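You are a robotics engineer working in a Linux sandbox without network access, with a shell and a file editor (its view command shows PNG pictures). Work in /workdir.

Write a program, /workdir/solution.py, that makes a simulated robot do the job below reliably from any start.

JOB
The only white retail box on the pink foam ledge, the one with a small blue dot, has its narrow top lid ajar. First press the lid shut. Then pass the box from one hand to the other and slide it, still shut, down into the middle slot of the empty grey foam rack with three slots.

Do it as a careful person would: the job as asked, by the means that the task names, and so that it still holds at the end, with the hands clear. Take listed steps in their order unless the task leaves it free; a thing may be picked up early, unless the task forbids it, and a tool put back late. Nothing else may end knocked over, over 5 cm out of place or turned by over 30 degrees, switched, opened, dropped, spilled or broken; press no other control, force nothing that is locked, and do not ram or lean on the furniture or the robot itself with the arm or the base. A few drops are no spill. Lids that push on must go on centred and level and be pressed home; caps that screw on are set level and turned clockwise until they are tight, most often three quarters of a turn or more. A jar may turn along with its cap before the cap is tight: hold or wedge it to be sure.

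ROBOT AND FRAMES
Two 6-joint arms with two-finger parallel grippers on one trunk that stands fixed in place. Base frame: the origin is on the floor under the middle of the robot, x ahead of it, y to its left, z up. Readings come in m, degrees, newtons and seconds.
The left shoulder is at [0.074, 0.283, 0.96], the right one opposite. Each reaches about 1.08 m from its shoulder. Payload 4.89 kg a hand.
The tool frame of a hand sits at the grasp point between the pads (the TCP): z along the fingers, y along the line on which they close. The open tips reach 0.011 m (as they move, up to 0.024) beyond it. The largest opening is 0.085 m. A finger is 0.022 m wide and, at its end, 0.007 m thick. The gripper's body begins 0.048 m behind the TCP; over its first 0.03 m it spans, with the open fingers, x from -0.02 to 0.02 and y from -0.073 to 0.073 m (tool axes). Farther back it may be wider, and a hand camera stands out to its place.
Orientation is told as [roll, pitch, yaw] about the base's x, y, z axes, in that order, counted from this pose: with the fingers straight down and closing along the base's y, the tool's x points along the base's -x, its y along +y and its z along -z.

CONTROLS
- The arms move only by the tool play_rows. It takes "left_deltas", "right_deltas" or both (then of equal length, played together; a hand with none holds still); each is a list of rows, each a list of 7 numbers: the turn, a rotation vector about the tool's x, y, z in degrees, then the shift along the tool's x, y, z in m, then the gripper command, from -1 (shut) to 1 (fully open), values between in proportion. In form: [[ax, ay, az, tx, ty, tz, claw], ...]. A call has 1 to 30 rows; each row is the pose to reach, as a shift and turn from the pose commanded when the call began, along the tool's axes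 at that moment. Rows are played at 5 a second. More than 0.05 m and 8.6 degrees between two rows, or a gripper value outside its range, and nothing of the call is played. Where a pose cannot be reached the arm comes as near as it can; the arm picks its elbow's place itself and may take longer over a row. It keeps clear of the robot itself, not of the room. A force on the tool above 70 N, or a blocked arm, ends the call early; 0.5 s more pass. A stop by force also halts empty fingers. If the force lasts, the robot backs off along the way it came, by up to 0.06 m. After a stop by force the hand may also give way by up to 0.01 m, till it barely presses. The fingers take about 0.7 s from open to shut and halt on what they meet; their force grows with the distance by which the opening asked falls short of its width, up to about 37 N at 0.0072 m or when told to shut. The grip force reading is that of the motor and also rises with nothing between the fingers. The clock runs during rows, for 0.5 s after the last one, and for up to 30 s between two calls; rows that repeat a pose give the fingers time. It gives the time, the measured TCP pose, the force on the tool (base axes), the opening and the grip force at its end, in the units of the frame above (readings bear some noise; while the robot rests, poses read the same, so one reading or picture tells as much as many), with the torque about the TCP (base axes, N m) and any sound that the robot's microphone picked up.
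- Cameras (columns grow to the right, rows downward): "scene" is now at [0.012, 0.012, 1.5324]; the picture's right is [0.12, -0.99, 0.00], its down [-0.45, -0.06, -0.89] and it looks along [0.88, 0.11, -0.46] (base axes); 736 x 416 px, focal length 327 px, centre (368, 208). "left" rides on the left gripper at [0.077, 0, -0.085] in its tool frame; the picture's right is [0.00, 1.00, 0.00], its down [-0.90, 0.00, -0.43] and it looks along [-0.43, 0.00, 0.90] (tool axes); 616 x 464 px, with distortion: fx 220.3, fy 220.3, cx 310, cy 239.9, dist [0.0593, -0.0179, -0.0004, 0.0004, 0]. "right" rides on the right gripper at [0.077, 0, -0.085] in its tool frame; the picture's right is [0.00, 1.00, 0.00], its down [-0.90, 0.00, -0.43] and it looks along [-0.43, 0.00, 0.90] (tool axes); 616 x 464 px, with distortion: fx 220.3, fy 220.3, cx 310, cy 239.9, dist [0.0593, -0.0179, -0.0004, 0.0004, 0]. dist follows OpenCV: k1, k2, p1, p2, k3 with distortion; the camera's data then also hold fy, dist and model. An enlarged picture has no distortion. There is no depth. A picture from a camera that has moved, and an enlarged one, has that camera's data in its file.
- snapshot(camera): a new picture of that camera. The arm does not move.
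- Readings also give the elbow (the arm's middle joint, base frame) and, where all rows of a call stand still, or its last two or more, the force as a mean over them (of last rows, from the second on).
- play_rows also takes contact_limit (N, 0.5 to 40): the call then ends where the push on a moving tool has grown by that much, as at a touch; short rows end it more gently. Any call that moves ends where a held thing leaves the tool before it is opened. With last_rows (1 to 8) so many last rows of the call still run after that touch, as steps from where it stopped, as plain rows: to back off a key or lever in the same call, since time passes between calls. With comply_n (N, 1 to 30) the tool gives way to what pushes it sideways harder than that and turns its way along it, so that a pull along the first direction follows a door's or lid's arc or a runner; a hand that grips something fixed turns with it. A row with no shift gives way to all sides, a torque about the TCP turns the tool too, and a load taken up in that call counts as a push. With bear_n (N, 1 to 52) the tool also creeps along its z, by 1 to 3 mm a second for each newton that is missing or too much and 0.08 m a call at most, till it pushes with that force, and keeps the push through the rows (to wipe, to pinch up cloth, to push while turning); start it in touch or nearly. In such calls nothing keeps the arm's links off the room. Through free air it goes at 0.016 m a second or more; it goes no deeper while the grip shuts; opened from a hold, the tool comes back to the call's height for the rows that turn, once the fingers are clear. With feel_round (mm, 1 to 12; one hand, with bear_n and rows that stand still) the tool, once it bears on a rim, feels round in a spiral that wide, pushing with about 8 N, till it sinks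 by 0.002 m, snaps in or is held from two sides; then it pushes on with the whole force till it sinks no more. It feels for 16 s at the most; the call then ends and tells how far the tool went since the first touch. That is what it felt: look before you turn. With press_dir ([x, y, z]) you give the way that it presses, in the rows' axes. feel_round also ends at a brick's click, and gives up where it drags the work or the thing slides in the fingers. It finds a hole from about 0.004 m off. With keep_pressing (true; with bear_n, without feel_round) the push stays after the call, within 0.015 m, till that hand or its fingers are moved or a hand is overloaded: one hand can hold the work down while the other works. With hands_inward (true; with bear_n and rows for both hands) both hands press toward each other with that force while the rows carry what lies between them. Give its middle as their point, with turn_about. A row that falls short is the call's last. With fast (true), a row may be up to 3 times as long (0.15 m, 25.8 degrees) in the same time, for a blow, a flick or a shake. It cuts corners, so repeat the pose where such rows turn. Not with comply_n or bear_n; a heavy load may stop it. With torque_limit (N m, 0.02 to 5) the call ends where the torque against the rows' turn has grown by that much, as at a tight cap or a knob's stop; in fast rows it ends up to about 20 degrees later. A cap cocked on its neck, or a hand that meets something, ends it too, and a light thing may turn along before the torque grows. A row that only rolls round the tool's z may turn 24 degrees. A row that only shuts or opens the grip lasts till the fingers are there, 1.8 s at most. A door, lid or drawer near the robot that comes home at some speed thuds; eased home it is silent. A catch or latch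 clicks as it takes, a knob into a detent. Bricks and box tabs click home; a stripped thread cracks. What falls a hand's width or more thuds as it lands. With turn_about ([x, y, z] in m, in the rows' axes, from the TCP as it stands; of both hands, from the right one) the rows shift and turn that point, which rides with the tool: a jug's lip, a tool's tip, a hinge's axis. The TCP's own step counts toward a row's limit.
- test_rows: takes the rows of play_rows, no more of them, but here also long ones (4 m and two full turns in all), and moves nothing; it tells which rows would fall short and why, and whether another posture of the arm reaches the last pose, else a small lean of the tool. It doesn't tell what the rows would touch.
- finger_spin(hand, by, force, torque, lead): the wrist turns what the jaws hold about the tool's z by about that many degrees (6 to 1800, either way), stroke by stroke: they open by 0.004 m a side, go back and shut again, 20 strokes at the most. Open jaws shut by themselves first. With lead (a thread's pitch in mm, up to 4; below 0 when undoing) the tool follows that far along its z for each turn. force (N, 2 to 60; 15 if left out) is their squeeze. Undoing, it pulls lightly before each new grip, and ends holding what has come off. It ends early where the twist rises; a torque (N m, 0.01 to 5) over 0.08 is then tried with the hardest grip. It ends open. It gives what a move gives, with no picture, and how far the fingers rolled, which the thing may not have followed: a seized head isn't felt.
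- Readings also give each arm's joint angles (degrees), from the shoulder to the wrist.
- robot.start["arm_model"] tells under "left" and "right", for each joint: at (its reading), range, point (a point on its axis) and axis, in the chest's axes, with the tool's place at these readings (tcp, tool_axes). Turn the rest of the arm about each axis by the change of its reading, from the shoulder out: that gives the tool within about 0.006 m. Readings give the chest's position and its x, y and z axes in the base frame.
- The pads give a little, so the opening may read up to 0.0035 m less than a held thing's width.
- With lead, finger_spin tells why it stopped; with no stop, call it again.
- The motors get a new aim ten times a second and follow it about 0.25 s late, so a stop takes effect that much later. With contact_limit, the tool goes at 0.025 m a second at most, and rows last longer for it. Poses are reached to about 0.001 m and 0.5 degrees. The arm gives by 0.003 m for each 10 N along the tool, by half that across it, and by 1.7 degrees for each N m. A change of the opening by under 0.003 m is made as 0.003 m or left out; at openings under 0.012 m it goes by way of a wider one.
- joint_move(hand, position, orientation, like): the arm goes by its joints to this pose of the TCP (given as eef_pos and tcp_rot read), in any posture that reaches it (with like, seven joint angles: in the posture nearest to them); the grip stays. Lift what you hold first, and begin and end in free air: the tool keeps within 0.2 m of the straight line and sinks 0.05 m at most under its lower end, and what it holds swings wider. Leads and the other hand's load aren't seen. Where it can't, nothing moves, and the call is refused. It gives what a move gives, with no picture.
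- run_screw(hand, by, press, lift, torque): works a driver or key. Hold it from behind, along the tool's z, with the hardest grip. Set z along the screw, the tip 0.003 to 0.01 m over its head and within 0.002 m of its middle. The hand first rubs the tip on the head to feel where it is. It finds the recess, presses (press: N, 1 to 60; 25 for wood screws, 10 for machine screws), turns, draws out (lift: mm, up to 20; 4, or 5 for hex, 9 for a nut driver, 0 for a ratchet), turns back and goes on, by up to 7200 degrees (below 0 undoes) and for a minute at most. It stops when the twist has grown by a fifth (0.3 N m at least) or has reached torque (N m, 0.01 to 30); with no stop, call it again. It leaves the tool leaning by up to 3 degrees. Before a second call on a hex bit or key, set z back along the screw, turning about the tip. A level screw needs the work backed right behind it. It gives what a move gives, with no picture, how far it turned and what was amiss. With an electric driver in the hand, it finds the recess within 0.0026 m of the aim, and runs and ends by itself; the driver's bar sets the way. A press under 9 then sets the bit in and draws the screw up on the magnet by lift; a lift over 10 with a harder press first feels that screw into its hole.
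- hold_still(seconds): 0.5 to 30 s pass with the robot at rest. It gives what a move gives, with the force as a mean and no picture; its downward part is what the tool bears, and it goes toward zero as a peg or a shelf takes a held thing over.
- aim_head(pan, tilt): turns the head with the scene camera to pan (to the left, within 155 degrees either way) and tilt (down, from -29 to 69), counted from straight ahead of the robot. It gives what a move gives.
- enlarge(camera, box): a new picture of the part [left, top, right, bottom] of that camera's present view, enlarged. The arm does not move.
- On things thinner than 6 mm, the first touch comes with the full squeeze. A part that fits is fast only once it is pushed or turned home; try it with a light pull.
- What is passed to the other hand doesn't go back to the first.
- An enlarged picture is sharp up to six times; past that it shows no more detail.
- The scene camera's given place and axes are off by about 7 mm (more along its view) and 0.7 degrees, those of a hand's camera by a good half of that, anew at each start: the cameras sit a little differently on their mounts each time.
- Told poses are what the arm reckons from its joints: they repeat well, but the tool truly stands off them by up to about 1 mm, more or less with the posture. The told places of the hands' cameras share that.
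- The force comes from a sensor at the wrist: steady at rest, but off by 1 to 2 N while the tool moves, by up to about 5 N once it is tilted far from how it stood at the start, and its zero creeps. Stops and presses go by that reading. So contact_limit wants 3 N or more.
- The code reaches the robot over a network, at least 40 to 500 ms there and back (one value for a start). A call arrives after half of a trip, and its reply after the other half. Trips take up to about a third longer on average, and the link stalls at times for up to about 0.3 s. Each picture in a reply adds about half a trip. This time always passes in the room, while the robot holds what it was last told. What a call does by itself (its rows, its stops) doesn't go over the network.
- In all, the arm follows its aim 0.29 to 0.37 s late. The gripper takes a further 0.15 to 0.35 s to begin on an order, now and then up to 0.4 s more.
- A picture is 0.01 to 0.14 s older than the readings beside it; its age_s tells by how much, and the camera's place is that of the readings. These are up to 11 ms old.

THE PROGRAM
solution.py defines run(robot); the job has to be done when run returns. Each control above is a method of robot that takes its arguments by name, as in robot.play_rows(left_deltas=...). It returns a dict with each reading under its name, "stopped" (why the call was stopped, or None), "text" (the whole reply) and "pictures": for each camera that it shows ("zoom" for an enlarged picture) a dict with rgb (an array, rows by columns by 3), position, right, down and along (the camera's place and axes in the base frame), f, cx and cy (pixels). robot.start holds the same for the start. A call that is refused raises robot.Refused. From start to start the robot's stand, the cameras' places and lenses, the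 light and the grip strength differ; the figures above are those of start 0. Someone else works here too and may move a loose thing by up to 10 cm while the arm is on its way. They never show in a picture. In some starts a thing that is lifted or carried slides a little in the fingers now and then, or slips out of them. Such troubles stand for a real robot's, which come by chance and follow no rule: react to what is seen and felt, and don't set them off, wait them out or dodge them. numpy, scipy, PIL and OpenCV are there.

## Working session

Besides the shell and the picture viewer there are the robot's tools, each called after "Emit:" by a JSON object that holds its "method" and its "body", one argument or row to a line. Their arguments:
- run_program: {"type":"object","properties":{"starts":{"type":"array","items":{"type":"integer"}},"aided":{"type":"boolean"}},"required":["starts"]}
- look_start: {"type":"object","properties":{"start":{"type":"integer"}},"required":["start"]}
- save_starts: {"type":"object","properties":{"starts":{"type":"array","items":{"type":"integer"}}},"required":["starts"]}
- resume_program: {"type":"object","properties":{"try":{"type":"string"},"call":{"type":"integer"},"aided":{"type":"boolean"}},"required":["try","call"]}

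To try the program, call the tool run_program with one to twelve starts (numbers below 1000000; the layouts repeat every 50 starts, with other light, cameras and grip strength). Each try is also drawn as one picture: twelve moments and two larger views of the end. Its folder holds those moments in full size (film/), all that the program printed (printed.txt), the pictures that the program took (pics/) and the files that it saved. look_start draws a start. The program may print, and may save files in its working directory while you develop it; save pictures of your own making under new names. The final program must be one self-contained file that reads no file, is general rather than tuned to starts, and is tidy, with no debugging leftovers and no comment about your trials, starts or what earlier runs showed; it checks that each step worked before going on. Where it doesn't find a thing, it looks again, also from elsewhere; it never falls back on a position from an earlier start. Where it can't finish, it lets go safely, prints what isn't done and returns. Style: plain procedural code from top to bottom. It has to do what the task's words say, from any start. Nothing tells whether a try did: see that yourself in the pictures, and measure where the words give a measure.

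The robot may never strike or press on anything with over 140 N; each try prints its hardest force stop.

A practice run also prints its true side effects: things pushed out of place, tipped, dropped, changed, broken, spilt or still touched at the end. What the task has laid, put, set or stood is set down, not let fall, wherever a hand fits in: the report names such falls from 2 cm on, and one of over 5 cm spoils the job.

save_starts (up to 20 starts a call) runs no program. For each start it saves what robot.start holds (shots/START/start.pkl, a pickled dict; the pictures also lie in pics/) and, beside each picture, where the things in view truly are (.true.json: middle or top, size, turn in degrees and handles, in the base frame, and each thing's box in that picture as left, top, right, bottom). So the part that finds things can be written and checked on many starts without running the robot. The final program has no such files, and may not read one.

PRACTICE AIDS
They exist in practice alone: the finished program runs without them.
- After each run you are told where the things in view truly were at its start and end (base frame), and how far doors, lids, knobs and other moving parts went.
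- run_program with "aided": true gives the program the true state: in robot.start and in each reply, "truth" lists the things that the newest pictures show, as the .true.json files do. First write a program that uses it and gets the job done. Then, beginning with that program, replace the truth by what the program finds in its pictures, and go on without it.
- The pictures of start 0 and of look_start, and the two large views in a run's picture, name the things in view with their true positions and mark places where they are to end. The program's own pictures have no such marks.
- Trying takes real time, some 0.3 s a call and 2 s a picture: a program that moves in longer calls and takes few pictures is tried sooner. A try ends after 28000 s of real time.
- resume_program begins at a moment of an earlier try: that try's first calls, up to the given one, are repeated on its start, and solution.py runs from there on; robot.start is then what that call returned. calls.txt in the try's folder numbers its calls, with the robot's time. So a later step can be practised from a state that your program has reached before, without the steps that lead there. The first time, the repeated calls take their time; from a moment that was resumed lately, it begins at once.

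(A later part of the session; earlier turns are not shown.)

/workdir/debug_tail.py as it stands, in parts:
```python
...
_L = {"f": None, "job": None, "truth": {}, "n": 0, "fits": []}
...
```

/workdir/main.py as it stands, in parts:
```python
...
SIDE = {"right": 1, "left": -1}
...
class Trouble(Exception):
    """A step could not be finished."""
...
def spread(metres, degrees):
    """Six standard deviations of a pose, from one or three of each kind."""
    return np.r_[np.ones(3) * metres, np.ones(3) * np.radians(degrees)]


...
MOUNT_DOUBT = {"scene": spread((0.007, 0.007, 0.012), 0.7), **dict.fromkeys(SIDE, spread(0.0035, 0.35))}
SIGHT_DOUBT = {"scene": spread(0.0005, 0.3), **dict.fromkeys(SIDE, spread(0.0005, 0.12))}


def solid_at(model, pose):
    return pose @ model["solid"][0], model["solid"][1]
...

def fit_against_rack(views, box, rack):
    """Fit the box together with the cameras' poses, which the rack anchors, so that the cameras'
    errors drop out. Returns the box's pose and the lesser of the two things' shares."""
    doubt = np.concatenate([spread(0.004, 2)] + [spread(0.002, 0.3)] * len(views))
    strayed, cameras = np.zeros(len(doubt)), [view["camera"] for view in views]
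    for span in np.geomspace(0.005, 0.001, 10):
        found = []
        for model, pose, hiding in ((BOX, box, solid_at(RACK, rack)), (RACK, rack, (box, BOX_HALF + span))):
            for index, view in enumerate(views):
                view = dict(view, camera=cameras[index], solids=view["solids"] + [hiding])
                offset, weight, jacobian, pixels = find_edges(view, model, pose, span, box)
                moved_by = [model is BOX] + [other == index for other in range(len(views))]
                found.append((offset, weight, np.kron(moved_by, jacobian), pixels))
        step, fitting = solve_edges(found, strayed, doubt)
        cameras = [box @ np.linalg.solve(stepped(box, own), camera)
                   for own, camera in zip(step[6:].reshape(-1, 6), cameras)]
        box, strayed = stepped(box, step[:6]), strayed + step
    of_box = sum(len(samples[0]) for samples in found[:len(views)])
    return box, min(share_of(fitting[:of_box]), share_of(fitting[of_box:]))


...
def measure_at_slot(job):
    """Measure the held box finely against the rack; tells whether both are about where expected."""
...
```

```bash
cd /workdir && sed -n 330,640p main.py
```

```text
                   for own, camera in zip(step[6:].reshape(-1, 6), cameras)]
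        box, strayed = stepped(box, step[:6]), strayed + step
    of_box = sum(len(samples[0]) for samples in found[:len(views)])
    return box, min(share_of(fitting[:of_box]), share_of(fitting[of_box:]))


def best_fit(fits):
    return max(fits, key=lambda fit: fit[1])


def lid_angle(view, box):
    """How far the lid stands open (degrees), from where its bright top begins."""
    angles = np.arange(-8.0, 36.0, 0.5)
    along, lift = np.meshgrid(np.linspace(-0.07, 0.07, 47), np.radians(angles))
    points = apply(box, np.stack([along, BOX_HALF[1] - LID_WIDTH * np.cos(lift),
                                  BOX_HALF[2] + LID_CARD + LID_WIDTH * np.sin(lift)], axis=-1))
    seen = visible(view, points.reshape(-1, 3)).reshape(along.shape).all(axis=0)
    if seen.sum() < 5:
        raise Trouble("the lid is hidden")
    grey = np.median(colours_at(view, project(view, points[:, seen])[0]).mean(axis=2), axis=1)
    return angles[2 + np.argmax(grey[4:] - grey[:-4])]


def has_blue_dot(view, box):
    """Whether the dot is blue against the white card below it."""
    points = apply(box, np.array([[DOT_CENTRE, DOT_CENTRE - 0.018 * Z]]))
    dot, card = colours_at(view, project(view, points)[0])[0]
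    red, green, blue = dot / card
    return blue > 1.25 * red and blue > green


def ledge_sight(view):
    """The line of sight to the middle of the pink ledge, if it's in the view."""
    red, green, blue = view["image"].transpose(2, 0, 1)
    rows, columns = np.nonzero(np.minimum(red, blue) > 1.08 * green + 4)
    if len(rows) < 200:
        return None
    ray = (np.array([view["centre"][0], np.median(rows)]) - view["centre"]) / view["f"]
    return view["camera"][:3, :3] @ unit(np.r_[ray, 1])


# ---------------------------------------------------------------- robot

def ask(job, control, **arguments):
    """Call one of the robot's controls and keep its readings."""
    reply = getattr(job["robot"], control)(**arguments)
    job["readings"].update(reply)
    return reply


def tool_pose(job, hand):
    turned = Rotation.from_euler("xyz", job["readings"][hand + "_tcp_rot"], degrees=True)
    return pose_of(job["readings"][hand + "_eef_pos"], turned.as_matrix() @ FINGERS_DOWN)


def grips(job, hand):
    """Whether the fingers feel the box between them."""
    return (job["readings"][hand + "_gripper_force"] > 3.0
            and abs(job["readings"][hand + "_width"] - 2 * BOX_HALF[1]) < 0.004)


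def check_hold(job):
    if job["holder"] and not grips(job, job["holder"]):
        job["holder"] = None
        raise Trouble("the box slipped out of the fingers")


def play(job, hand, steps, **limits):
    """Play steps from the present pose as rows; returns why they were stopped, if they were."""
    claw = 2 * job["opening"][hand] / FULL_WIDTH - 1
    rows = [[*np.degrees(step[3:]).tolist(), *step[:3].tolist(), claw] for step in steps]
    stopped = ask(job, "play_rows", **{hand + "_deltas": rows}, **limits)["stopped"]
    check_hold(job)
    return stopped


def set_fingers(job, hand, opening):
    job["opening"][hand] = float(opening)
    play(job, hand, np.zeros((5, 6)))


def move(job, hand, goal, pace=0.028, slack=0.008):
    """Go straight to a pose through free air, easing in and out. pace is the mean row and
    slack the distance by which the hand may fall short, in m."""
    for _ in range(4):
        distance, angle = apart(tool_pose(job, hand), goal)
        needed = 2 + int(np.hypot(distance, angle / 180) / pace)
        count = min(needed, 30)
        shares = (1 - np.cos(np.pi * np.arange(1, count + 1) / count)) / 2 * count / needed
        stopped = play(job, hand, np.outer(shares, step_between(tool_pose(job, hand), goal)))
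        if stopped:
            raise Trouble(f"the {hand} arm was stopped: {stopped}")
        if count == needed:
            break
    distance, angle = apart(tool_pose(job, hand), goal)
    if distance > slack or angle > 500 * slack:
        raise Trouble(f"the {hand} hand does not reach its place")


def feel(job, hand, goal, force, pace=0.002):
    """Creep toward a pose; tells whether a touch of that force ended the way."""
    step = step_between(tool_pose(job, hand), goal)
    count = min(1 + int(np.linalg.norm(step[:3]) / pace), 28)
    shares = np.minimum(np.arange(1, count + 3) / count, 1)
    return bool(play(job, hand, np.outer(shares, step), contact_limit=force))


def raised(pose, height):
    return pose_of(height * Z) @ pose


def travel(job, hand, goal, slack=0.008):
    """Go to a pose; if it's far, then over the top of the things."""
    here = tool_pose(job, hand)
    distance, angle = apart(here, goal)
    if distance > 0.015 or angle > 10:
        for pose in (here, goal):
            missing = job["rack"][2, 3] + TRAVEL_HEIGHT - pose[2, 3]
            if missing > 0:
                move(job, hand, raised(pose, missing), slack=0.03)
    move(job, hand, goal, slack=slack)


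def rest_pose(hand):
    """A pose that keeps the arm out of the scene camera's view of the work."""
    return pose_of((0.5, -0.42 * SIDE[hand], 1.08), FINGERS_DOWN)


def viewing_pose(thing, offset, camera_side):
    """The tool's pose that has its camera at an offset in a thing's axes, looking at the thing."""
    axes = axes_along(-offset, camera_side) @ axes_along(CAMERA_AIM, X).T
    return thing @ pose_of(offset - axes @ CAMERA_PLACE, axes)


def gripper_solids(job):
    """Both grippers as blocks: a body, and a finger and a linkage on each side."""
    solids = []
    for hand in SIDE:
        gap = job["readings"][hand + "_width"] / 2
        blocks = [((0, 0, -0.16), (0.04, 0.045, 0.11))]
        for side in (-1, 1):
            blocks.append(((0, side * (gap + 0.007), 0), (0.013, 0.0075, 0.025)))
            blocks.append(((0, side * (gap + 0.022), -0.045), (0.02, 0.022, 0.03)))
        solids += [(tool_pose(job, hand) @ pose_of(place), np.array(half)) for place, half in blocks]
    return solids


# ---------------------------------------------------------------- finding things

def whole_view(job, camera):
    picture = ask(job, "snapshot", camera=camera)["pictures"][camera]
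    return view_of(picture, job["mount_errors"][camera], [])


def look(job, camera, point, span):
    """An enlarged view, about span metres wide, round a point."""
    whole = whole_view(job, camera)
    middle, depth = project(whole, point)
    size = np.array(whole["image"].shape[1::-1])
    half = size / 2 * np.clip(span * whole["f"] / depth / size[0], 1 / 6, 1)
    middle = np.clip(middle, half, size - half)
    corners = np.r_[middle - half, middle + half].round().astype(int).tolist()
    picture = ask(job, "enlarge", camera=camera, box=corners)["pictures"]["zoom"]
    return view_of(picture, job["mount_errors"][camera], gripper_solids(job))


def turned_about(pose, model):
    """Guesses round a pose: turned about the upright and in the plane of the pattern."""
    spins = [turn(model["face"][:3, 2], degrees) for degrees in range(-18, 19, 6)]
    return [pose @ turn(Z, degrees) @ spin for degrees in (0, -15, 15, -30, 30) for spin in spins]


def confirm(job, model, guess):
    """The pose of the thing at a guessed one, if a close look shows that it is that thing."""
    view = look(job, "scene", guess[:3, 3], 0.42)
    sight = guess[:3, 3] - view["camera"][:3, 3]
    fits = []
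    for farther in np.linspace(-0.16, 0.16, 9):
        pose, score = match_pattern(view, model, turned_about(pose_of(farther * sight) @ guess, model), 0.04)
        if score > 0.45:
            fits.append(fit_edges([view], model, pose, spread(0.05, 6), 0.01))
    pose, share = best_fit(fits + [(guess, 0.0)])
    return pose if share > LEAST_SHARE and (model is RACK or has_blue_dot(view, pose)) else None


def search(job, model):
    """Look along the ledge for a thing, turning the head further till it is found."""
    for pan, tilt in HEAD_AIMS:
        ask(job, "aim_head", pan=pan, tilt=tilt)
        view = whole_view(job, "scene")
        sight = ledge_sight(view)
        if sight is None:
            continue
        facing = np.degrees(np.arctan2(-sight[0], sight[1]))
        guesses = [pose_of(view["camera"][:3, 3] + distance * sight) @ turn(Z, facing + yaw)
                   for distance in np.geomspace(0.85, 1.45, 7) for yaw in range(-60, 61, 12)]
        matches = sorted((match_pattern(view, model, [guess], 0.5) for guess in guesses), key=lambda m: -m[1])
        tried = []
        for guess, _ in matches:
            pixel = project(view, guess[:3, 3])[0]
            if len(tried) < 4 and all(np.linalg.norm(pixel - other) > 12 for other in tried):
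                tried.append(pixel)
                pose = confirm(job, model, guess)
                if pose is not None:
                    return pose
    raise Trouble(f"the {model['name']} is not to be seen")


def track(job, model, hands=()):
    """Measure a thing anew with the scene camera and those of some hands, near where it was
    or else anywhere. Returns how far it lay from there and the scene camera's view."""
    name, other = model["name"], RACK if model is BOX else BOX
    if job["holder"]:
        job["box"] = tool_pose(job, job["holder"]) @ job["in_hand"]
    before = guess = job[name]
    for _ in range(4):
        views = [look(job, camera, guess[:3, 3], 0.42 if camera == "scene" else 0.34) for camera in ("scene", *hands)]
        for view in views:
            view["solids"].append(solid_at(other, job[other["name"]]))
        matched = match_pattern(views[0], model, turned_about(guess, model), 0.11)[0]
        sight = matched[:3, 3] - views[0]["camera"][:3, 3]
        level = pose_of(sight * (guess[2, 3] - matched[2, 3]) / sight[2]) @ matched
        pose, share = best_fit(fit_edges(views, model, start, spread(0.01, 4)) for start in (guess, matched, level))
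        if share < LEAST_SHARE:
            guess = search(job, model)
        elif apart(guess, pose)[0] > 0.015:
            guess = pose
        else:
            job[name] = pose
            if job["holder"]:
                check_hold(job)
                job["in_hand"] = np.linalg.solve(tool_pose(job, job["holder"]), job["box"])
            return apart(before, pose)[0], views[0]
    raise Trouble(f"the {name} cannot be measured")


def sight_rack(job, camera):
    """The camera's told pose and the rack's pose relative to it."""
    ask(job, "hold_still", seconds=0.5)
    view = look(job, camera, job["rack"][:3, 3], 0.40)
    view["solids"].append(solid_at(BOX, job["box"]))
    matched = match_pattern(view, RACK, [job["rack"]], 0.04)[0]
    pose, share = best_fit(fit_edges([view], RACK, start, spread(0.02, 5), 0.01) for start in (matched, job["rack"]))
    if share < LEAST_SHARE:
        raise Trouble(f"the {camera} camera does not see the rack where it was")
    job["rack"] = pose
    return camera, view["camera"], np.linalg.solve(view["camera"], pose)


def survey(job):
    """Find the rack and the box, and learn from several views of the rack how each camera
    sits on its mount."""
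    for hand in SIDE:
        move(job, hand, rest_pose(hand))
    job["mount_errors"] = {camera: np.zeros(6) for camera in MOUNT_DOUBT}
    job["rack"], job["box"] = search(job, RACK), search(job, BOX)
    sightings = [sight_rack(job, "scene")]
    for hand, side in SIDE.items():
        for offset, camera_side in SURVEY_VIEWS:
            move(job, hand, viewing_pose(job["rack"], np.array(offset) * [side, 1, 1], camera_side), slack=0.03)
            sightings.append(sight_rack(job, hand))
        travel(job, hand, rest_pose(hand))

    def misfit(unknowns):
        rack, errors = stepped(job["rack"], unknowns[:6]), dict(zip(MOUNT_DOUBT, unknowns[6:].reshape(3, 6)))
        return np.concatenate([step_between(rack, stepped(told, errors[camera]) @ seen) / SIGHT_DOUBT[camera]
                               for camera, told, seen in sightings]
                              + [errors[camera] / MOUNT_DOUBT[camera] for camera in errors])

    best = least_squares(misfit, np.zeros(24), x_scale=0.001)
    if np.sqrt(np.mean(best.fun ** 2)) > 2.5:
        raise Trouble("the views of the rack do not agree")
    job["rack"] = stepped(job["rack"], best.x[:6])
    job["mount_errors"] = dict(zip(MOUNT_DOUBT, best.x[6:].reshape(3, 6)))
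    job["box"] = search(job, BOX)
    on_the_left = np.linalg.solve(job["rack"], job["box"])[0, 3] < 0
    job["giver"], job["taker"] = ("left", "right") if on_the_left else ("right", "left")


def measure_at_slot(job):
    """Measure the held box finely against the rack; tells whether both are about where expected."""
    ask(job, "hold_still", seconds=0.5)
    check_hold(job)
    tool = tool_pose(job, job["holder"])
    views = [look(job, camera, apply(job["rack"], 0.04 * Z), 0.36) for camera in MOUNT_DOUBT]
    box, share = fit_against_rack(views, tool @ job["in_hand"], job["rack"])
    if share > LEAST_SHARE:
        job["box"], job["in_hand"] = box, np.linalg.solve(tool, box)
    return share > LEAST_SHARE


# ---------------------------------------------------------------- handling the box

def hand_on_box(hand, place, lean, camera_side):
    """A tool pose in the box's frame, leaning in from the hand's own end. place and camera_side
    are told as for the right hand."""
    mirror = np.array([SIDE[hand], 1, 1])
    fingers = -np.sin(np.radians(lean)) * X - np.cos(np.radians(lean)) * Z
    return pose_of(mirror * place, axes_along(mirror * fingers, mirror * camera_side))


def come_near(job, hand, pose_on_box, cameras):
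    """Bring a hand to a pose that is fixed to the box, following the box if it has been moved.
    Returns the scene camera's last view."""
    for _ in range(4):
        travel(job, hand, job["box"] @ pose_on_box)
        ask(job, "hold_still", seconds=0.5)
        moved, view = track(job, BOX, cameras)
        check_slide(job)
        if moved < 0.006:
            return view
```

```bash
cd /workdir && sed -n 640,1000p main.py; cat build.sh; cat debug_tail.py
```

```text
            return view
    raise Trouble("the box does not stay in its place")


def shut_lid(job):
    """Press the lid with the tips of the shut fingers till it is seen to be shut."""
    hand = job["giver"]
    press = hand_on_box(hand, (0, -0.006, BOX_HALF[2] + LID_CARD), 20, -Y)
    press = press @ pose_of((0, SIDE[hand] * FINGERTIP[0], -FINGERTIP[1]))
    hover = pose_of((0, -0.03, 0.06)) @ press
    set_fingers(job, hand, 0.0)
    view = come_near(job, hand, hover, [hand])
    for force in PRESS_FORCES:
        if lid_angle(view, job["box"]) < LID_SHUT:
            break
        move(job, hand, job["box"] @ raised(press, 0.022), CAREFUL_PACE)
        if track(job, BOX, [hand])[0] < 0.003:
            feel(job, hand, job["box"] @ raised(press, -0.01), force)
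        move(job, hand, job["box"] @ hover, CAREFUL_PACE)
        view = come_near(job, hand, hover, [hand])
    if lid_angle(view, job["box"]) >= LID_SHUT:
        raise Trouble("the lid does not stay shut")
    move(job, hand, raised(tool_pose(job, hand), 0.03))
    set_fingers(job, hand, OPEN_WIDTH)


def squeeze(job, hand):
    """Grip hard enough to carry the box, but not so hard that its wall springs the lid."""
    for _ in range(5):
        set_fingers(job, hand, TOUCH_WIDTH - job["bite"][hand])
        force = job["readings"][hand + "_gripper_force"]
        if grips(job, hand) and abs(force - GRIP_FORCE) < 2.0:
            return
        set_fingers(job, hand, 2 * BOX_HALF[1] + 0.008)
        if force < 1.5:
            break
        job["bite"][hand] *= np.clip(GRIP_FORCE / force, 0.5, 2.0)
    raise Trouble(f"the {hand} hand gets no good grip on the box")


def grip_of(job, hand):
    return hand_on_box(hand, *(GIVING_GRIP if hand == job["giver"] else TAKING_GRIP))


def check_slide(job):
    """A box that has slid a little is carried on as measured; one that has slid far is not."""
    if job["holder"]:
        distance, angle = apart(grip_of(job, job["holder"]), np.linalg.inv(job["in_hand"]))
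        if distance > 0.01 or angle > 12:
            raise Trouble("the box has slid in the fingers")


def close_on_box(job, hand):
    """Close a hand on the box, where it rests or where the other hand holds it."""
    grip = grip_of(job, hand)
    before = grip @ pose_of(-APPROACH * Z)
    cameras = list(SIDE) if job["holder"] else [hand]
    set_fingers(job, hand, OPEN_WIDTH)
    come_near(job, hand, before, cameras)
    move(job, hand, job["box"] @ before, CAREFUL_PACE)
    job["at_box"].add(hand)
    if feel(job, hand, job["box"] @ grip, 6, 0.005):
        raise Trouble(f"the {hand} hand met something on its way to the box")
    if track(job, BOX, cameras)[0] > 0.01:
        raise Trouble("the box has moved from between the fingers")
    check_slide(job)
    move(job, hand, job["box"] @ grip, CAREFUL_PACE)
    squeeze(job, hand)


def hold_with(job, hand):
    job["holder"], job["in_hand"] = hand, np.linalg.solve(tool_pose(job, hand), job["box"])


def withdraw(job, hand):
    """Open a hand and draw it back from the box."""
    if job["holder"] == hand:
        job["holder"] = None
    set_fingers(job, hand, OPEN_WIDTH)
    move(job, hand, tool_pose(job, hand) @ pose_of(-(APPROACH + 0.015) * Z), CAREFUL_PACE)
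    job["at_box"].discard(hand)


def shift_box(job, goal):
    """Move the held box to a pose and measure where it then is."""
    move(job, job["holder"], goal @ np.linalg.inv(job["in_hand"]), CAREFUL_PACE)
    track(job, BOX, [job["holder"]])


def legs(start, goal):
    """Poses a few cm apart on the straight way to a goal."""
    count = 1 + int(apart(start, goal)[0] / LEG)
    return [stepped(start, step_between(start, goal) * (leg + 1) / count) for leg in range(count)]


def carry(job, goal):
    """Carry the box to a pose, looking after each leg whether it still sits in the fingers."""
    for pose in legs(job["box"], goal):
        shift_box(job, pose)
        check_slide(job)


def over_rack(job, box):
    """The pose above a given one at which the box is square with the rack and clears it."""
    x, y, _ = np.linalg.solve(job["rack"], box)[:3, 3]
    return job["rack"] @ pose_of((x, y, BOX_HALF[2] + CLEARANCE))


def beside_rack(job):
    """The box's pose standing on the ledge next to the rack, in line with where it stood."""
    y = np.linalg.solve(job["rack"], job["stood"])[1, 3]
    place = apply(job["rack"], np.array([SIDE[job["giver"]] * (RACK_HALF[0] + BOX_HALF[0] + 0.02), y, 0]))
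    return pose_of((*place[:2], job["stood"][2, 3]), axes_along(Z, job["rack"][:3, 0]))


def feet_in_rack(job):
    return apply(np.linalg.solve(job["rack"], job["box"]), BOX_FEET)


def is_seated(job, slack):
    """Whether the box stands on the floor of the middle slot."""
    feet = feet_in_rack(job)
    return bool(np.all(np.abs(feet[:, :2]) < SLOT_HALF + slack) and np.all(feet[:, 2] < slack - SLOT_DEPTH))


def set_down(job):
    """Stand the held box on the ledge, unless it stands there or in its slot already."""
    hand = job["holder"]
    track(job, BOX, [hand])
    ledge = job["stood"][2, 3] - BOX_HALF[2]
    if is_seated(job, 0.003) or apply(job["box"], BOX_FEET)[:, 2].max() < ledge + 0.004:
        return
    if np.abs(feet_in_rack(job)[:, 0]).min() < RACK_HALF[0] + 0.005:
        shift_box(job, pose_of(job["rack"][:3, 2] * (CLEARANCE - feet_in_rack(job)[:, 2].min())) @ job["box"])
        for pose in legs(over_rack(job, job["box"]), over_rack(job, beside_rack(job))):
            shift_box(job, pose)
    stand = pose_of((*job["box"][:2, 3], job["stood"][2, 3]), axes_along(Z, job["box"][:3, 0]))
    shift_box(job, raised(stand, 0.006))
    feel(job, hand, raised(stand, -0.002) @ np.linalg.inv(job["in_hand"]), 4)
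    job["box"] = stand


def let_go(job):
    """Set the box down if it is still held, and clear the hands."""
    for hand in job["at_box"] - {job["holder"]}:
        withdraw(job, hand)
    if job["holder"]:
        other = next(hand for hand in SIDE if hand != job["holder"])
        travel(job, other, rest_pose(other))
        set_down(job)
        withdraw(job, job["holder"])
    if job["rack"] is not None:
        for hand in SIDE:
            travel(job, hand, rest_pose(hand))


# ---------------------------------------------------------------- the job

def keep_lid_shut(job):
    """With the hands clear: look at the resting box and press its lid again if it is open."""
    view = track(job, BOX)[1]
    if lid_angle(view, job["box"]) >= LID_SHUT:
        shut_lid(job)
        let_go(job)


def pick_up(job, hand):
    keep_lid_shut(job)
    close_on_box(job, hand)
    hold_with(job, hand)
    if job["stood"] is None:
        job["stood"] = job["box"]
    carry(job, job["box"] @ pose_of(LIFT * Z))


def pass_box(job):
    """Lift the box with one hand and close the other on it in the air. The first hand counts
    as its holder till the second is seen to have it."""
    pick_up(job, job["giver"])
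    track(job, RACK)
    carry(job, raised(beside_rack(job), LIFT))
    close_on_box(job, job["taker"])
    if track(job, BOX, list(SIDE))[0] > 0.006:
        raise Trouble("the box slid while the second hand closed on it")
    hold_with(job, job["taker"])


def misalignment(job, box, goal):
    """The most by which the part of the box that goes into the slot lies beside its goal."""
    corners = np.vstack([BOX_FEET, BOX_FEET + SLOT_DEPTH * Z])
    errors = np.abs((apply(box, corners) - apply(goal, corners)) @ job["rack"][:3, :3])
    return (errors * [1, 1, 0.3]).max()


def nearest_on_grid(job, goal):
    """Of the tool poses that whole steps of the arm reach, the one that best lines the box up."""
    tool = tool_pose(job, job["holder"])
    wanted = Rotation.from_matrix(goal[:3, :3] @ job["box"][:3, :3].T).as_rotvec()
    choices = []
    for extra in product((-1, 0, 1), repeat=3):
        spin = Rotation.from_rotvec((np.round(wanted / TURN_GRID) + extra) * TURN_GRID)
        turned = pose_of(tool[:3, 3], spin.as_matrix() @ tool[:3, :3])
        shift = (apply(goal, BOX_FEET) - apply(turned @ job["in_hand"], BOX_FEET)).mean(axis=0)
        choices.append(pose_of(np.round(shift / SHIFT_GRID) * SHIFT_GRID) @ turned)
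    return min(choices, key=lambda pose: misalignment(job, pose @ job["in_hand"], goal))


def line_up(job):
    """Bring the box just above the slot's mouth, so that it enters when lowered."""
    goal = raised(job["rack"] @ pose_of(BOX_HALF[2] * Z), HOVER)
    for tolerance in np.linspace(0.0004, 0.0008, 8):
        if not measure_at_slot(job):
            raise Trouble("the box and the slot are not where they were")
        check_slide(job)
        if misalignment(job, job["box"], goal) < tolerance:
            return
        move(job, job["holder"], nearest_on_grid(job, goal), CAREFUL_PACE)
    raise Trouble("the box cannot be lined up with the slot")


def slide_in(job):
    """Lower the box into the slot in stages; tells whether it went down to the floor."""
    hand, way = job["holder"], -(HOVER + 0.004) * Z
    for depth, next_depth in ((0.004, 0.016), (0.016, SLOT_DEPTH + 0.002), (SLOT_DEPTH, SLOT_DEPTH)):
        feel(job, hand, pose_of(way) @ tool_pose(job, hand), 5)
        if not measure_at_slot(job):
            raise Trouble("the box has slid on its way into the slot")
        feet = feet_in_rack(job)
        if feet[:, 2].max() > 0.003 - depth:
            return False
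        way = job["rack"][:3, :3] @ (-next_depth * Z - feet.mean(axis=0))
    return is_seated(job, 0.002)


def bring_over_slot(job):
    """Carry the shut box over the middle slot, and place the free hand to watch it."""
    giver = job["giver"]
    view = track(job, BOX, [job["holder"]])[1]
    check_slide(job)
    if lid_angle(view, job["box"]) >= LID_SHUT:
        raise Trouble("the lid has come open")
    track(job, RACK)
    carry(job, over_rack(job, job["box"]))
    carry(job, over_rack(job, job["rack"]))
    offset = np.array(WATCHING_VIEW) * [SIDE[giver], 1, 1]
    travel(job, giver, viewing_pose(job["rack"] @ pose_of(0.03 * Z), offset, -SIDE[giver] * X), 0.03)


def rack_box(job):
    """Leave the box to the second hand, slide it into the middle slot, let go and see that it
    sits there."""
    if job["holder"]:
        withdraw(job, job["giver"])
    else:
        track(job, RACK)
        track(job, BOX)
        if is_seated(job, 0.004):
            return
        pick_up(job, job["taker"])
    bring_over_slot(job)
    for _ in range(ATTEMPTS):
        track(job, BOX, list(SIDE))
        track(job, RACK, list(SIDE))
        line_up(job)
        if slide_in(job):
            break
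        carry(job, pose_of(job["rack"][:3, 2] * (0.008 - feet_in_rack(job)[:, 2].min())) @ job["box"])
    else:
        raise Trouble("the box does not go into the slot")
    withdraw(job, job["taker"])
    track(job, BOX, list(SIDE))
    if not is_seated(job, 0.004):
        raise Trouble("the box does not sit in the slot")


def finish(job):
    let_go(job)
    keep_lid_shut(job)


def let_go_safely(job):
    """Let go even if the box slips or an arm is stopped on the way."""
    for _ in range(3):
        try:
            return let_go(job)
        except (Trouble, job["robot"].Refused) as trouble:
            print(f"While letting go: {trouble}")


def run(robot):
    job = {"robot": robot, "readings": dict(robot.start), "rack": None, "box": None, "stood": None,
           "holder": None, "at_box": set(),
           "opening": dict.fromkeys(SIDE, FULL_WIDTH), "bite": dict.fromkeys(SIDE, FIRST_BITE)}
    steps = [("find the box and the rack", survey), ("press the lid shut", shut_lid),
             ("pass the box to the other hand", pass_box), ("slide the box into the middle slot", rack_box),
             ("leave the box shut, with the hands clear", finish)]
    for index, (name, step) in enumerate(steps):
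        for _ in range(ATTEMPTS):
            try:
                step(job)
                break
            except (Trouble, robot.Refused) as trouble:
                print(f"Trying to {name}: {trouble}")
                let_go_safely(job)
        else:
            print("Not done: " + "; ".join(name for name, _ in steps[index:]))
            return
    print("Done: the box was shut and passed on, and sits in the middle slot.")
#!/bin/sh
cd /workdir
if [ "$1" = final ]; then cp main.py solution.py; else cat main.py debug_tail.py > solution.py; fi
python3 -c "import solution" && wc -l solution.py


# ======================= development logging (not in the final program)
import time as _time
np.set_printoptions(precision=2, suppress=True, linewidth=200)
_L = {"f": None, "job": None, "truth": {}, "n": 0, "fits": []}
_U = np.r_[1000, 1000, 1000, 57.3, 57.3, 57.3]
def _log(*a):
    job = _L["job"]
    _L["f"].write(f"{job['readings']['t']:6.1f} #{_L['n']:<4d}" + " ".join(str(x) for x in a) + "\n"); _L["f"].flush()
def _fmt(p):
    e = Rotation.from_matrix(p[:3, :3]).as_euler("ZYX", degrees=True)
    return f"[{p[0,3]*1000:.1f} {p[1,3]*1000:.1f} {p[2,3]*1000:.1f} | yaw {e[0]:.1f} inpl {e[1]:.1f} lean {e[2]:.1f}]"
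def _tr():
    T = _L["truth"]; b = T.get("blue-dot retail box"); l = T.get("blue-dot retail box lid")
    return "" if not b else f"TRUE {b['centre']} yaw {b['yaw']} tilt {b['tilt']} lid {l and l['now']}"
_ask = ask
def ask(job, control, **k):
    _L["job"] = job; _L["n"] += 1; _L["z"] = _L.get("z", -1) + (control == "enlarge")
    r = _ask(job, control, **k)
    for t in r.get("truth") or []: _L["truth"][t["name"]] = t
    heard = [l for l in r["text"].split("\n") if "heard" in l]
    if r.get("stopped") or heard: _log("   !", control, r.get("stopped"), heard)
    return r
_fit = fit_edges
def fit_edges(views, model, guess, doubt, reach=0.008):
    p, s = _fit(views, model, guess, doubt, reach); _L["fits"].append(round(float(s), 2)); return p, s
def _wrap(name, after=None, before=None):
    f = globals()[name]
    def g(*a, **k):
        if before: _log(before(*a, **k))
        n = len(_L["fits"])
        try: r = f(*a, **k)
        except Trouble as e:
            _log("  X", name, e, _L["fits"][n:][-9:] if after else ""); raise
        if after: _log(after(r, *a, **k), _L["fits"][n:][-9:] or "")
        return r
    globals()[name] = g
_wrap("confirm", lambda r, job, m, g: f"  confirm {m['name']} {None if r is None else _fmt(r)}")
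_wrap("track", lambda r, job, m, hands=(): f"  track {m['name']} {list(hands)} moved {r[0]*1000:.1f} {_fmt(job[m['name']])} {_tr() if m is BOX else ''}")
_wrap("sight_rack", lambda r, job, c: f"  sight {c} {_fmt(job['rack'])}")
_wrap("measure_at_slot", lambda r, job: "  rel None" if not r else f"  rel {_fmt(np.linalg.solve(job['rack'], job['box']))} feet {((feet_in_rack(job) - BOX_FEET * [1, 1, 0])[[0, 3]] * 1000).ravel()} F {job['readings'][job['taker'] + '_contact_force']} {_tr()}")
_wrap("lid_angle", lambda r, *a: f"  lid {r}")
_wrap("feel", lambda r, job, h, g, *a: f"  feel {h} {r} short {step_between(tool_pose(job, h), g) * _U} F {job['readings'][h + '_contact_force']}")
_wrap("set_fingers", lambda r, job, h, w: f"  fingers {h} {w*1000:.1f} -> {job['readings'][h + '_width']*1000:.1f} {job['readings'][h + '_gripper_force']}N")
_wrap("survey", lambda r, job: f"SURVEY rack {_fmt(job['rack'])} box {_fmt(job['box'])} " + str({k: v * _U for k, v in job['mount_errors'].items()}))
for _n in ("shut_lid", "pass_box", "rack_box", "finish", "let_go", "pick_up", "close_on_box", "set_down", "withdraw", "line_up", "slide_in"):
    _wrap(_n, before=lambda job, *a, _n=_n: f"{_n.upper()} {a}")
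_wrap("move")
_ls = least_squares
def least_squares(*a, **k):
    r = _ls(*a, **k); _log("  calib rms", np.sqrt(np.mean(r.fun ** 2))); return r
_run = run
def run(robot):
    _L["f"] = open("log.txt", "w"); t = _time.process_time()
    _run(robot)
    _log("END cpu", round(_time.process_time() - t, 1))
import pickle as _pickle
_fit2 = fit_edges
_L["store"] = []
def fit_edges(views, model, guess, doubt, reach=0.008):
    p, s = _fit2(views, model, guess, doubt, reach)
    _L["store"].append({"n": _L["n"], "model": model["name"], "guess": guess, "doubt": doubt, "reach": reach, "pose": p, "share": s,
                        "views": [{k: v for k, v in view.items() if k != "image"} | {"solids": list(view["solids"])} for view in views]})
    return p, s
_view_of = view_of
def view_of(picture, *a):
    return dict(_view_of(picture, *a), n=_L.get("z", -1))
_run2 = run
def run(robot):
    try: _run2(robot)
    finally: _pickle.dump(_L["store"], open("fits.pkl", "wb"))
```

```bash
cd /workdir && python3 - <<'E'
s=open('main.py').read()
s=s.replace('''def fit_against_rack(views, box, rack):
    """Fit the box together with the cameras' poses, which the rack anchors, so that the cameras'
    errors drop out. Returns the box's pose and the lesser of the two things' shares."""
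    doubt = np.concatenate([spread(0.004, 2)] + [spread(0.002, 0.3)] * len(views))
''','''def fit_against_rack(views, box, doubt, rack):
    """Fit the box together with the cameras' poses, which the rack anchors, so that the cameras'
    errors drop out. Returns the box's pose and the lesser of the two things' shares."""
    doubt = np.concatenate([doubt] + [spread(0.002, 0.3)] * len(views))
''')
s=s.replace('''def measure_at_slot(job):''','''def measure_at_slot(job, doubt):''')
s=s.replace('''fit_against_rack(views, tool @ job["in_hand"], job["rack"])''','''fit_against_rack(views, tool @ job["in_hand"], doubt, job["rack"])''')
s=s.replace('''        if not measure_at_slot(job):
            raise Trouble("the box and the slot''','''        if not measure_at_slot(job, spread(0.004, 2)):
            raise Trouble("the box and the slot''')
s=s.replace('''        if not measure_at_slot(job):
            raise Trouble("the box has slid on''','''        if not measure_at_slot(job, BETWEEN_PADS):
            raise Trouble("the box has slid on''')
s=s.replace('''SIGHT_DOUBT = {"scene": spread(0.0005, 0.3), **dict.fromkeys(SIDE, spread(0.0005, 0.12))}
''','''SIGHT_DOUBT = {"scene": spread(0.0005, 0.3), **dict.fromkeys(SIDE, spread(0.0005, 0.12))}
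# A held box can slide and turn only in the plane of the pads.
BETWEEN_PADS = spread((0.004, 0.0001, 0.004), (0.03, 2, 0.03))
''')
open('main.py','w').write(s)
s=open('debug_tail.py').read()
s=s.replace('''lambda r, job: "  rel None"''','''lambda r, job, d: "  rel None"''')
s=s.replace('''def _wrap(name''','''_far = fit_against_rack
def fit_against_rack(*a):
    p, s = _far(*a); _L["fits"].append(round(float(s), 2)); return p, s
def _wrap(name''',1)
open('debug_tail.py','w').write(s)
E
./build.sh
```

```text
1024 solution.py
```

Emit:
{"method": "run_program", "body": {
  "starts": [2,15,16,17],
  "aided": true
}}

```text
start 2: the program ran to its end; ended at 200 s after 224 calls; force stops 0; side effects: none; picture: runs/014_start2/film.png
truly, at the start (base frame, m): blue-dot retail box lid middle [0.807, 0.158, 0.88], turned to 23.3 degrees (shut 0.0, open 110.0); blue-dot retail box middle [0.806, 0.158, 0.812], turned -72.0 degrees; middle rack slot top [0.815, -0.1, 0.762], turned -90.0 degrees; blue-dot retail box left dust flap middle [0.783, 0.227, 0.876], turned to 13.4 degrees (shut 0.0, open 90.0); grey tape ball middle [0.778, -0.289, 0.755], turned -90.0 degrees; foam box rack middle [0.816, -0.1, 0.775], turned -90.0 degrees; blue-dot retail box tuck tab middle [0.796, 0.155, 0.878], turned to 103.0 degrees (shut 90.0, open 22.0); mobile phone middle [0.806, 0.358, 0.754], turned -89.0 degrees; yellow film scrap middle [0.752, -0.425, 0.765], turned -90.0 degrees
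truly, at the end (base frame, m): blue-dot retail box lid middle [0.826, -0.1, 0.887], turned to -0.0 degrees (shut 0.0, open 110.0); blue-dot retail box middle [0.821, -0.1, 0.824], turned -90.0 degrees; middle rack slot top [0.815, -0.1, 0.762], turned -90.0 degrees; yellow film scrap middle [0.752, -0.425, 0.765], turned -90.0 degrees; yellow film scrap middle [0.747, -0.507, 0.767], turned -90.0 degrees; grey tape ball middle [0.778, -0.289, 0.755], turned -90.0 degrees; yellow film scrap middle [0.746, -0.623, 0.765], turned -90.0 degrees
truly, parts that move: blue-dot retail box lid turns from 0 (shut) to 110 (open) degrees: 23.3 at the start, -0 to 23.3 on the way, -0 at the end; blue-dot retail box left dust flap turns from 0 (shut) to 90 (open) degrees: 13.4 at the start, 0.9 to 13.4 on the way, 0.9 at the end; blue-dot retail box tuck tab turns from 90 (shut) to 22 (open) degrees: 103 at the start, 87.9 to 103 on the way, 88 at the end; first green pallet slides from 0 (shut) to 343 (open) mm: -0 at the start, -0 to -0 on the way, -0 at the end; pink-dot retail box left dust flap turns from 0 (shut) to 90 (open) degrees: 80 at the start, 80 to 80 on the way, 80 at the end; blue-dot retail box right dust flap turns from 0 (shut) to 90 (open) degrees: 13.4 at the start, 0.8 to 13.4 on the way, 0.9 at the end; second green pallet slides from 0 (shut) to 343 (open) mm: 0 at the start, 0 to 0 on the way, 0 at the end; pink-dot retail box tuck tab turns from 90 (shut) to 22 (open) degrees: 16 at the start, 16 to 16 on the way, 16 at the end
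Done: the box was shut and passed on, and sits in the middle slot.

start 15: the program ran to its end; ended at 368 s after 280 calls; force stops 0; side effects: none; picture: runs/014_start15/film.png
truly, at the start (base frame, m): blue-dot retail box lid middle [0.857, 0.158, 0.88], turned to 23.3 degrees (shut 0.0, open 110.0); blue-dot retail box middle [0.856, 0.158, 0.812], turned -72.0 degrees; middle rack slot top [0.865, -0.1, 0.762], turned -90.0 degrees; grey tape ball middle [0.828, -0.289, 0.755], turned -90.0 degrees; yellow film scrap middle [0.802, -0.425, 0.765], turned -90.0 degrees; foam box rack middle [0.866, -0.1, 0.775], turned -90.0 degrees; blue-dot retail box tuck tab middle [0.846, 0.155, 0.878], turned to 103.0 degrees (shut 90.0, open 22.0); mobile phone middle [0.856, 0.358, 0.754], turned -89.0 degrees; yellow film scrap middle [0.797, -0.507, 0.767], turned -90.0 degrees; white backing scrap middle [0.996, -0.392, 0.799], turned -90.0 degrees; white backing scrap middle [1.014, -0.358, 0.8], turned -90.0 degrees; blue-dot retail box right dust flap middle [0.878, 0.089, 0.876], turned to 13.4 degrees (shut 0.0, open 90.0); white backing scrap middle [0.987, -0.425, 0.799], turned -90.0 degrees
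truly, at the end (base frame, m): blue-dot retail box lid middle [0.875, -0.1, 0.887], turned to -0.0 degrees (shut 0.0, open 110.0); blue-dot retail box middle [0.869, -0.1, 0.824], turned -90.0 degrees; middle rack slot top [0.865, -0.1, 0.762], turned -90.0 degrees; yellow film scrap middle [0.802, -0.425, 0.765], turned -90.0 degrees; yellow film scrap middle [0.797, -0.507, 0.767], turned -90.0 degrees
truly, parts that move: blue-dot retail box lid turns from 0 (shut) to 110 (open) degrees: 23.3 at the start, -0 to 23.3 on the way, -0 at the end; blue-dot retail box tuck tab turns from 90 (shut) to 22 (open) degrees: 103 at the start, 87.9 to 103 on the way, 88 at the end; blue-dot retail box right dust flap turns from 0 (shut) to 90 (open) degrees: 13.4 at the start, 0.8 to 13.4 on the way, 0.9 at the end; blue-dot retail box left dust flap turns from 0 (shut) to 90 (open) degrees: 13.4 at the start, 0.9 to 13.4 on the way, 0.9 at the end; first green pallet slides from 0 (shut) to 343 (open) mm: -0 at the start, -0 to -0 on the way, -0 at the end; pink-dot retail box left dust flap turns from 0 (shut) to 90 (open) degrees: 80 at the start, 80 to 80 on the way, 80 at the end; pink-dot retail box tuck tab turns from 90 (shut) to 22 (open) degrees: 16 at the start, 16 to 16 on the way, 16 at the end; second green pallet slides from 0 (shut) to 343 (open) mm: 0 at the start, 0 to 0 on the way, 0 at the end
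Trying to pass the box to the other hand: the box has slid in the fingers
Done: the box was shut and passed on, and sits in the middle slot.

start 16: the program ran to its end; ended at 221 s after 247 calls; force stops 0; side effects: none; picture: runs/014_start16/film.png
truly, at the start (base frame, m): blue-dot retail box lid middle [0.907, 0.158, 0.88], turned to 23.3 degrees (shut 0.0, open 110.0); blue-dot retail box middle [0.906, 0.158, 0.812], turned -72.0 degrees; middle rack slot top [0.915, -0.1, 0.762], turned -90.0 degrees; blue-dot retail box tuck tab middle [0.896, 0.155, 0.878], turned to 103.0 degrees (shut 90.0, open 22.0)
truly, at the end (base frame, m): blue-dot retail box lid middle [0.925, -0.101, 0.888], turned to -0.0 degrees (shut 0.0, open 110.0); blue-dot retail box middle [0.919, -0.101, 0.824], turned -90.0 degrees; middle rack slot top [0.915, -0.1, 0.762], turned -90.0 degrees
truly, parts that move: blue-dot retail box lid turns from 0 (shut) to 110 (open) degrees: 23.3 at the start, -0 to 23.3 on the way, -0 at the end; blue-dot retail box tuck tab turns from 90 (shut) to 22 (open) degrees: 103 at the start, 87.9 to 103 on the way, 88.6 at the end; first green pallet slides from 0 (shut) to 343 (open) mm: -0 at the start, -0 to -0 on the way, -0 at the end; blue-dot retail box right dust flap turns from 0 (shut) to 90 (open) degrees: 13.4 at the start, 0.8 to 13.4 on the way, 0.9 at the end; pink-dot retail box left dust flap turns from 0 (shut) to 90 (open) degrees: 80 at the start, 80 to 80 on the way, 80 at the end; pink-dot retail box tuck tab turns from 90 (shut) to 22 (open) degrees: 16 at the start, 16 to 16 on the way, 16 at the end; pink-dot retail box lid turns from 0 (shut) to 110 (open) degrees: 84.4 at the start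, 84.4 to 84.4 on the way, 84.4 at the end; pink-dot retail box right dust flap turns from 0 (shut) to 90 (open) degrees: 80 at the start, 80 to 80 on the way, 80 at the end
Done: the box was shut and passed on, and sits in the middle slot.

start 17: the program ran to its end; ended at 286 s after 282 calls; force stops 0; side effects: none; picture: runs/014_start17/film.png
truly, at the start (base frame, m): blue-dot retail box lid middle [0.857, 0.208, 0.88], turned to 23.3 degrees (shut 0.0, open 110.0); blue-dot retail box middle [0.856, 0.208, 0.812], turned -72.0 degrees; middle rack slot top [0.865, -0.05, 0.762], turned -90.0 degrees; blue-dot retail box tuck tab middle [0.846, 0.205, 0.878], turned to 103.0 degrees (shut 90.0, open 22.0); grey tape ball middle [0.828, -0.239, 0.755], turned -90.0 degrees; foam box rack middle [0.866, -0.05, 0.775], turned -90.0 degrees
truly, at the end (base frame, m): blue-dot retail box lid middle [0.876, -0.05, 0.887], turned to -0.0 degrees (shut 0.0, open 110.0); blue-dot retail box middle [0.87, -0.05, 0.824], turned -90.0 degrees; middle rack slot top [0.865, -0.05, 0.762], turned -90.0 degrees; yellow film scrap middle [0.797, -0.457, 0.767], turned -90.0 degrees; yellow film scrap middle [0.802, -0.375, 0.765], turned -90.0 degrees
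truly, parts that move: blue-dot retail box lid turns from 0 (shut) to 110 (open) degrees: 23.3 at the start, -0 to 23.3 on the way, -0 at the end; blue-dot retail box tuck tab turns from 90 (shut) to 22 (open) degrees: 103 at the start, 87.9 to 103 on the way, 88.1 at the end; blue-dot retail box left dust flap turns from 0 (shut) to 90 (open) degrees: 13.4 at the start, 0.9 to 13.4 on the way, 0.9 at the end; first green pallet slides from 0 (shut) to 343 (open) mm: -0 at the start, -0 to -0 on the way, -0 at the end; blue-dot retail box right dust flap turns from 0 (shut) to 90 (open) degrees: 13.4 at the start, 0.8 to 13.4 on the way, 0.9 at the end; pink-dot retail box left dust flap turns from 0 (shut) to 90 (open) degrees: 80 at the start, 80 to 80 on the way, 80 at the end; second green pallet slides from 0 (shut) to 343 (open) mm: 0 at the start, 0 to 0 on the way, 0 at the end; pink-dot retail box tuck tab turns from 90 (shut) to 22 (open) degrees: 16 at the start, 16 to 16 on the way, 16 at the end
Trying to pass the box to the other hand: the box has slid in the fingers
Done: the box was shut and passed on, and sits in the middle slot.
```

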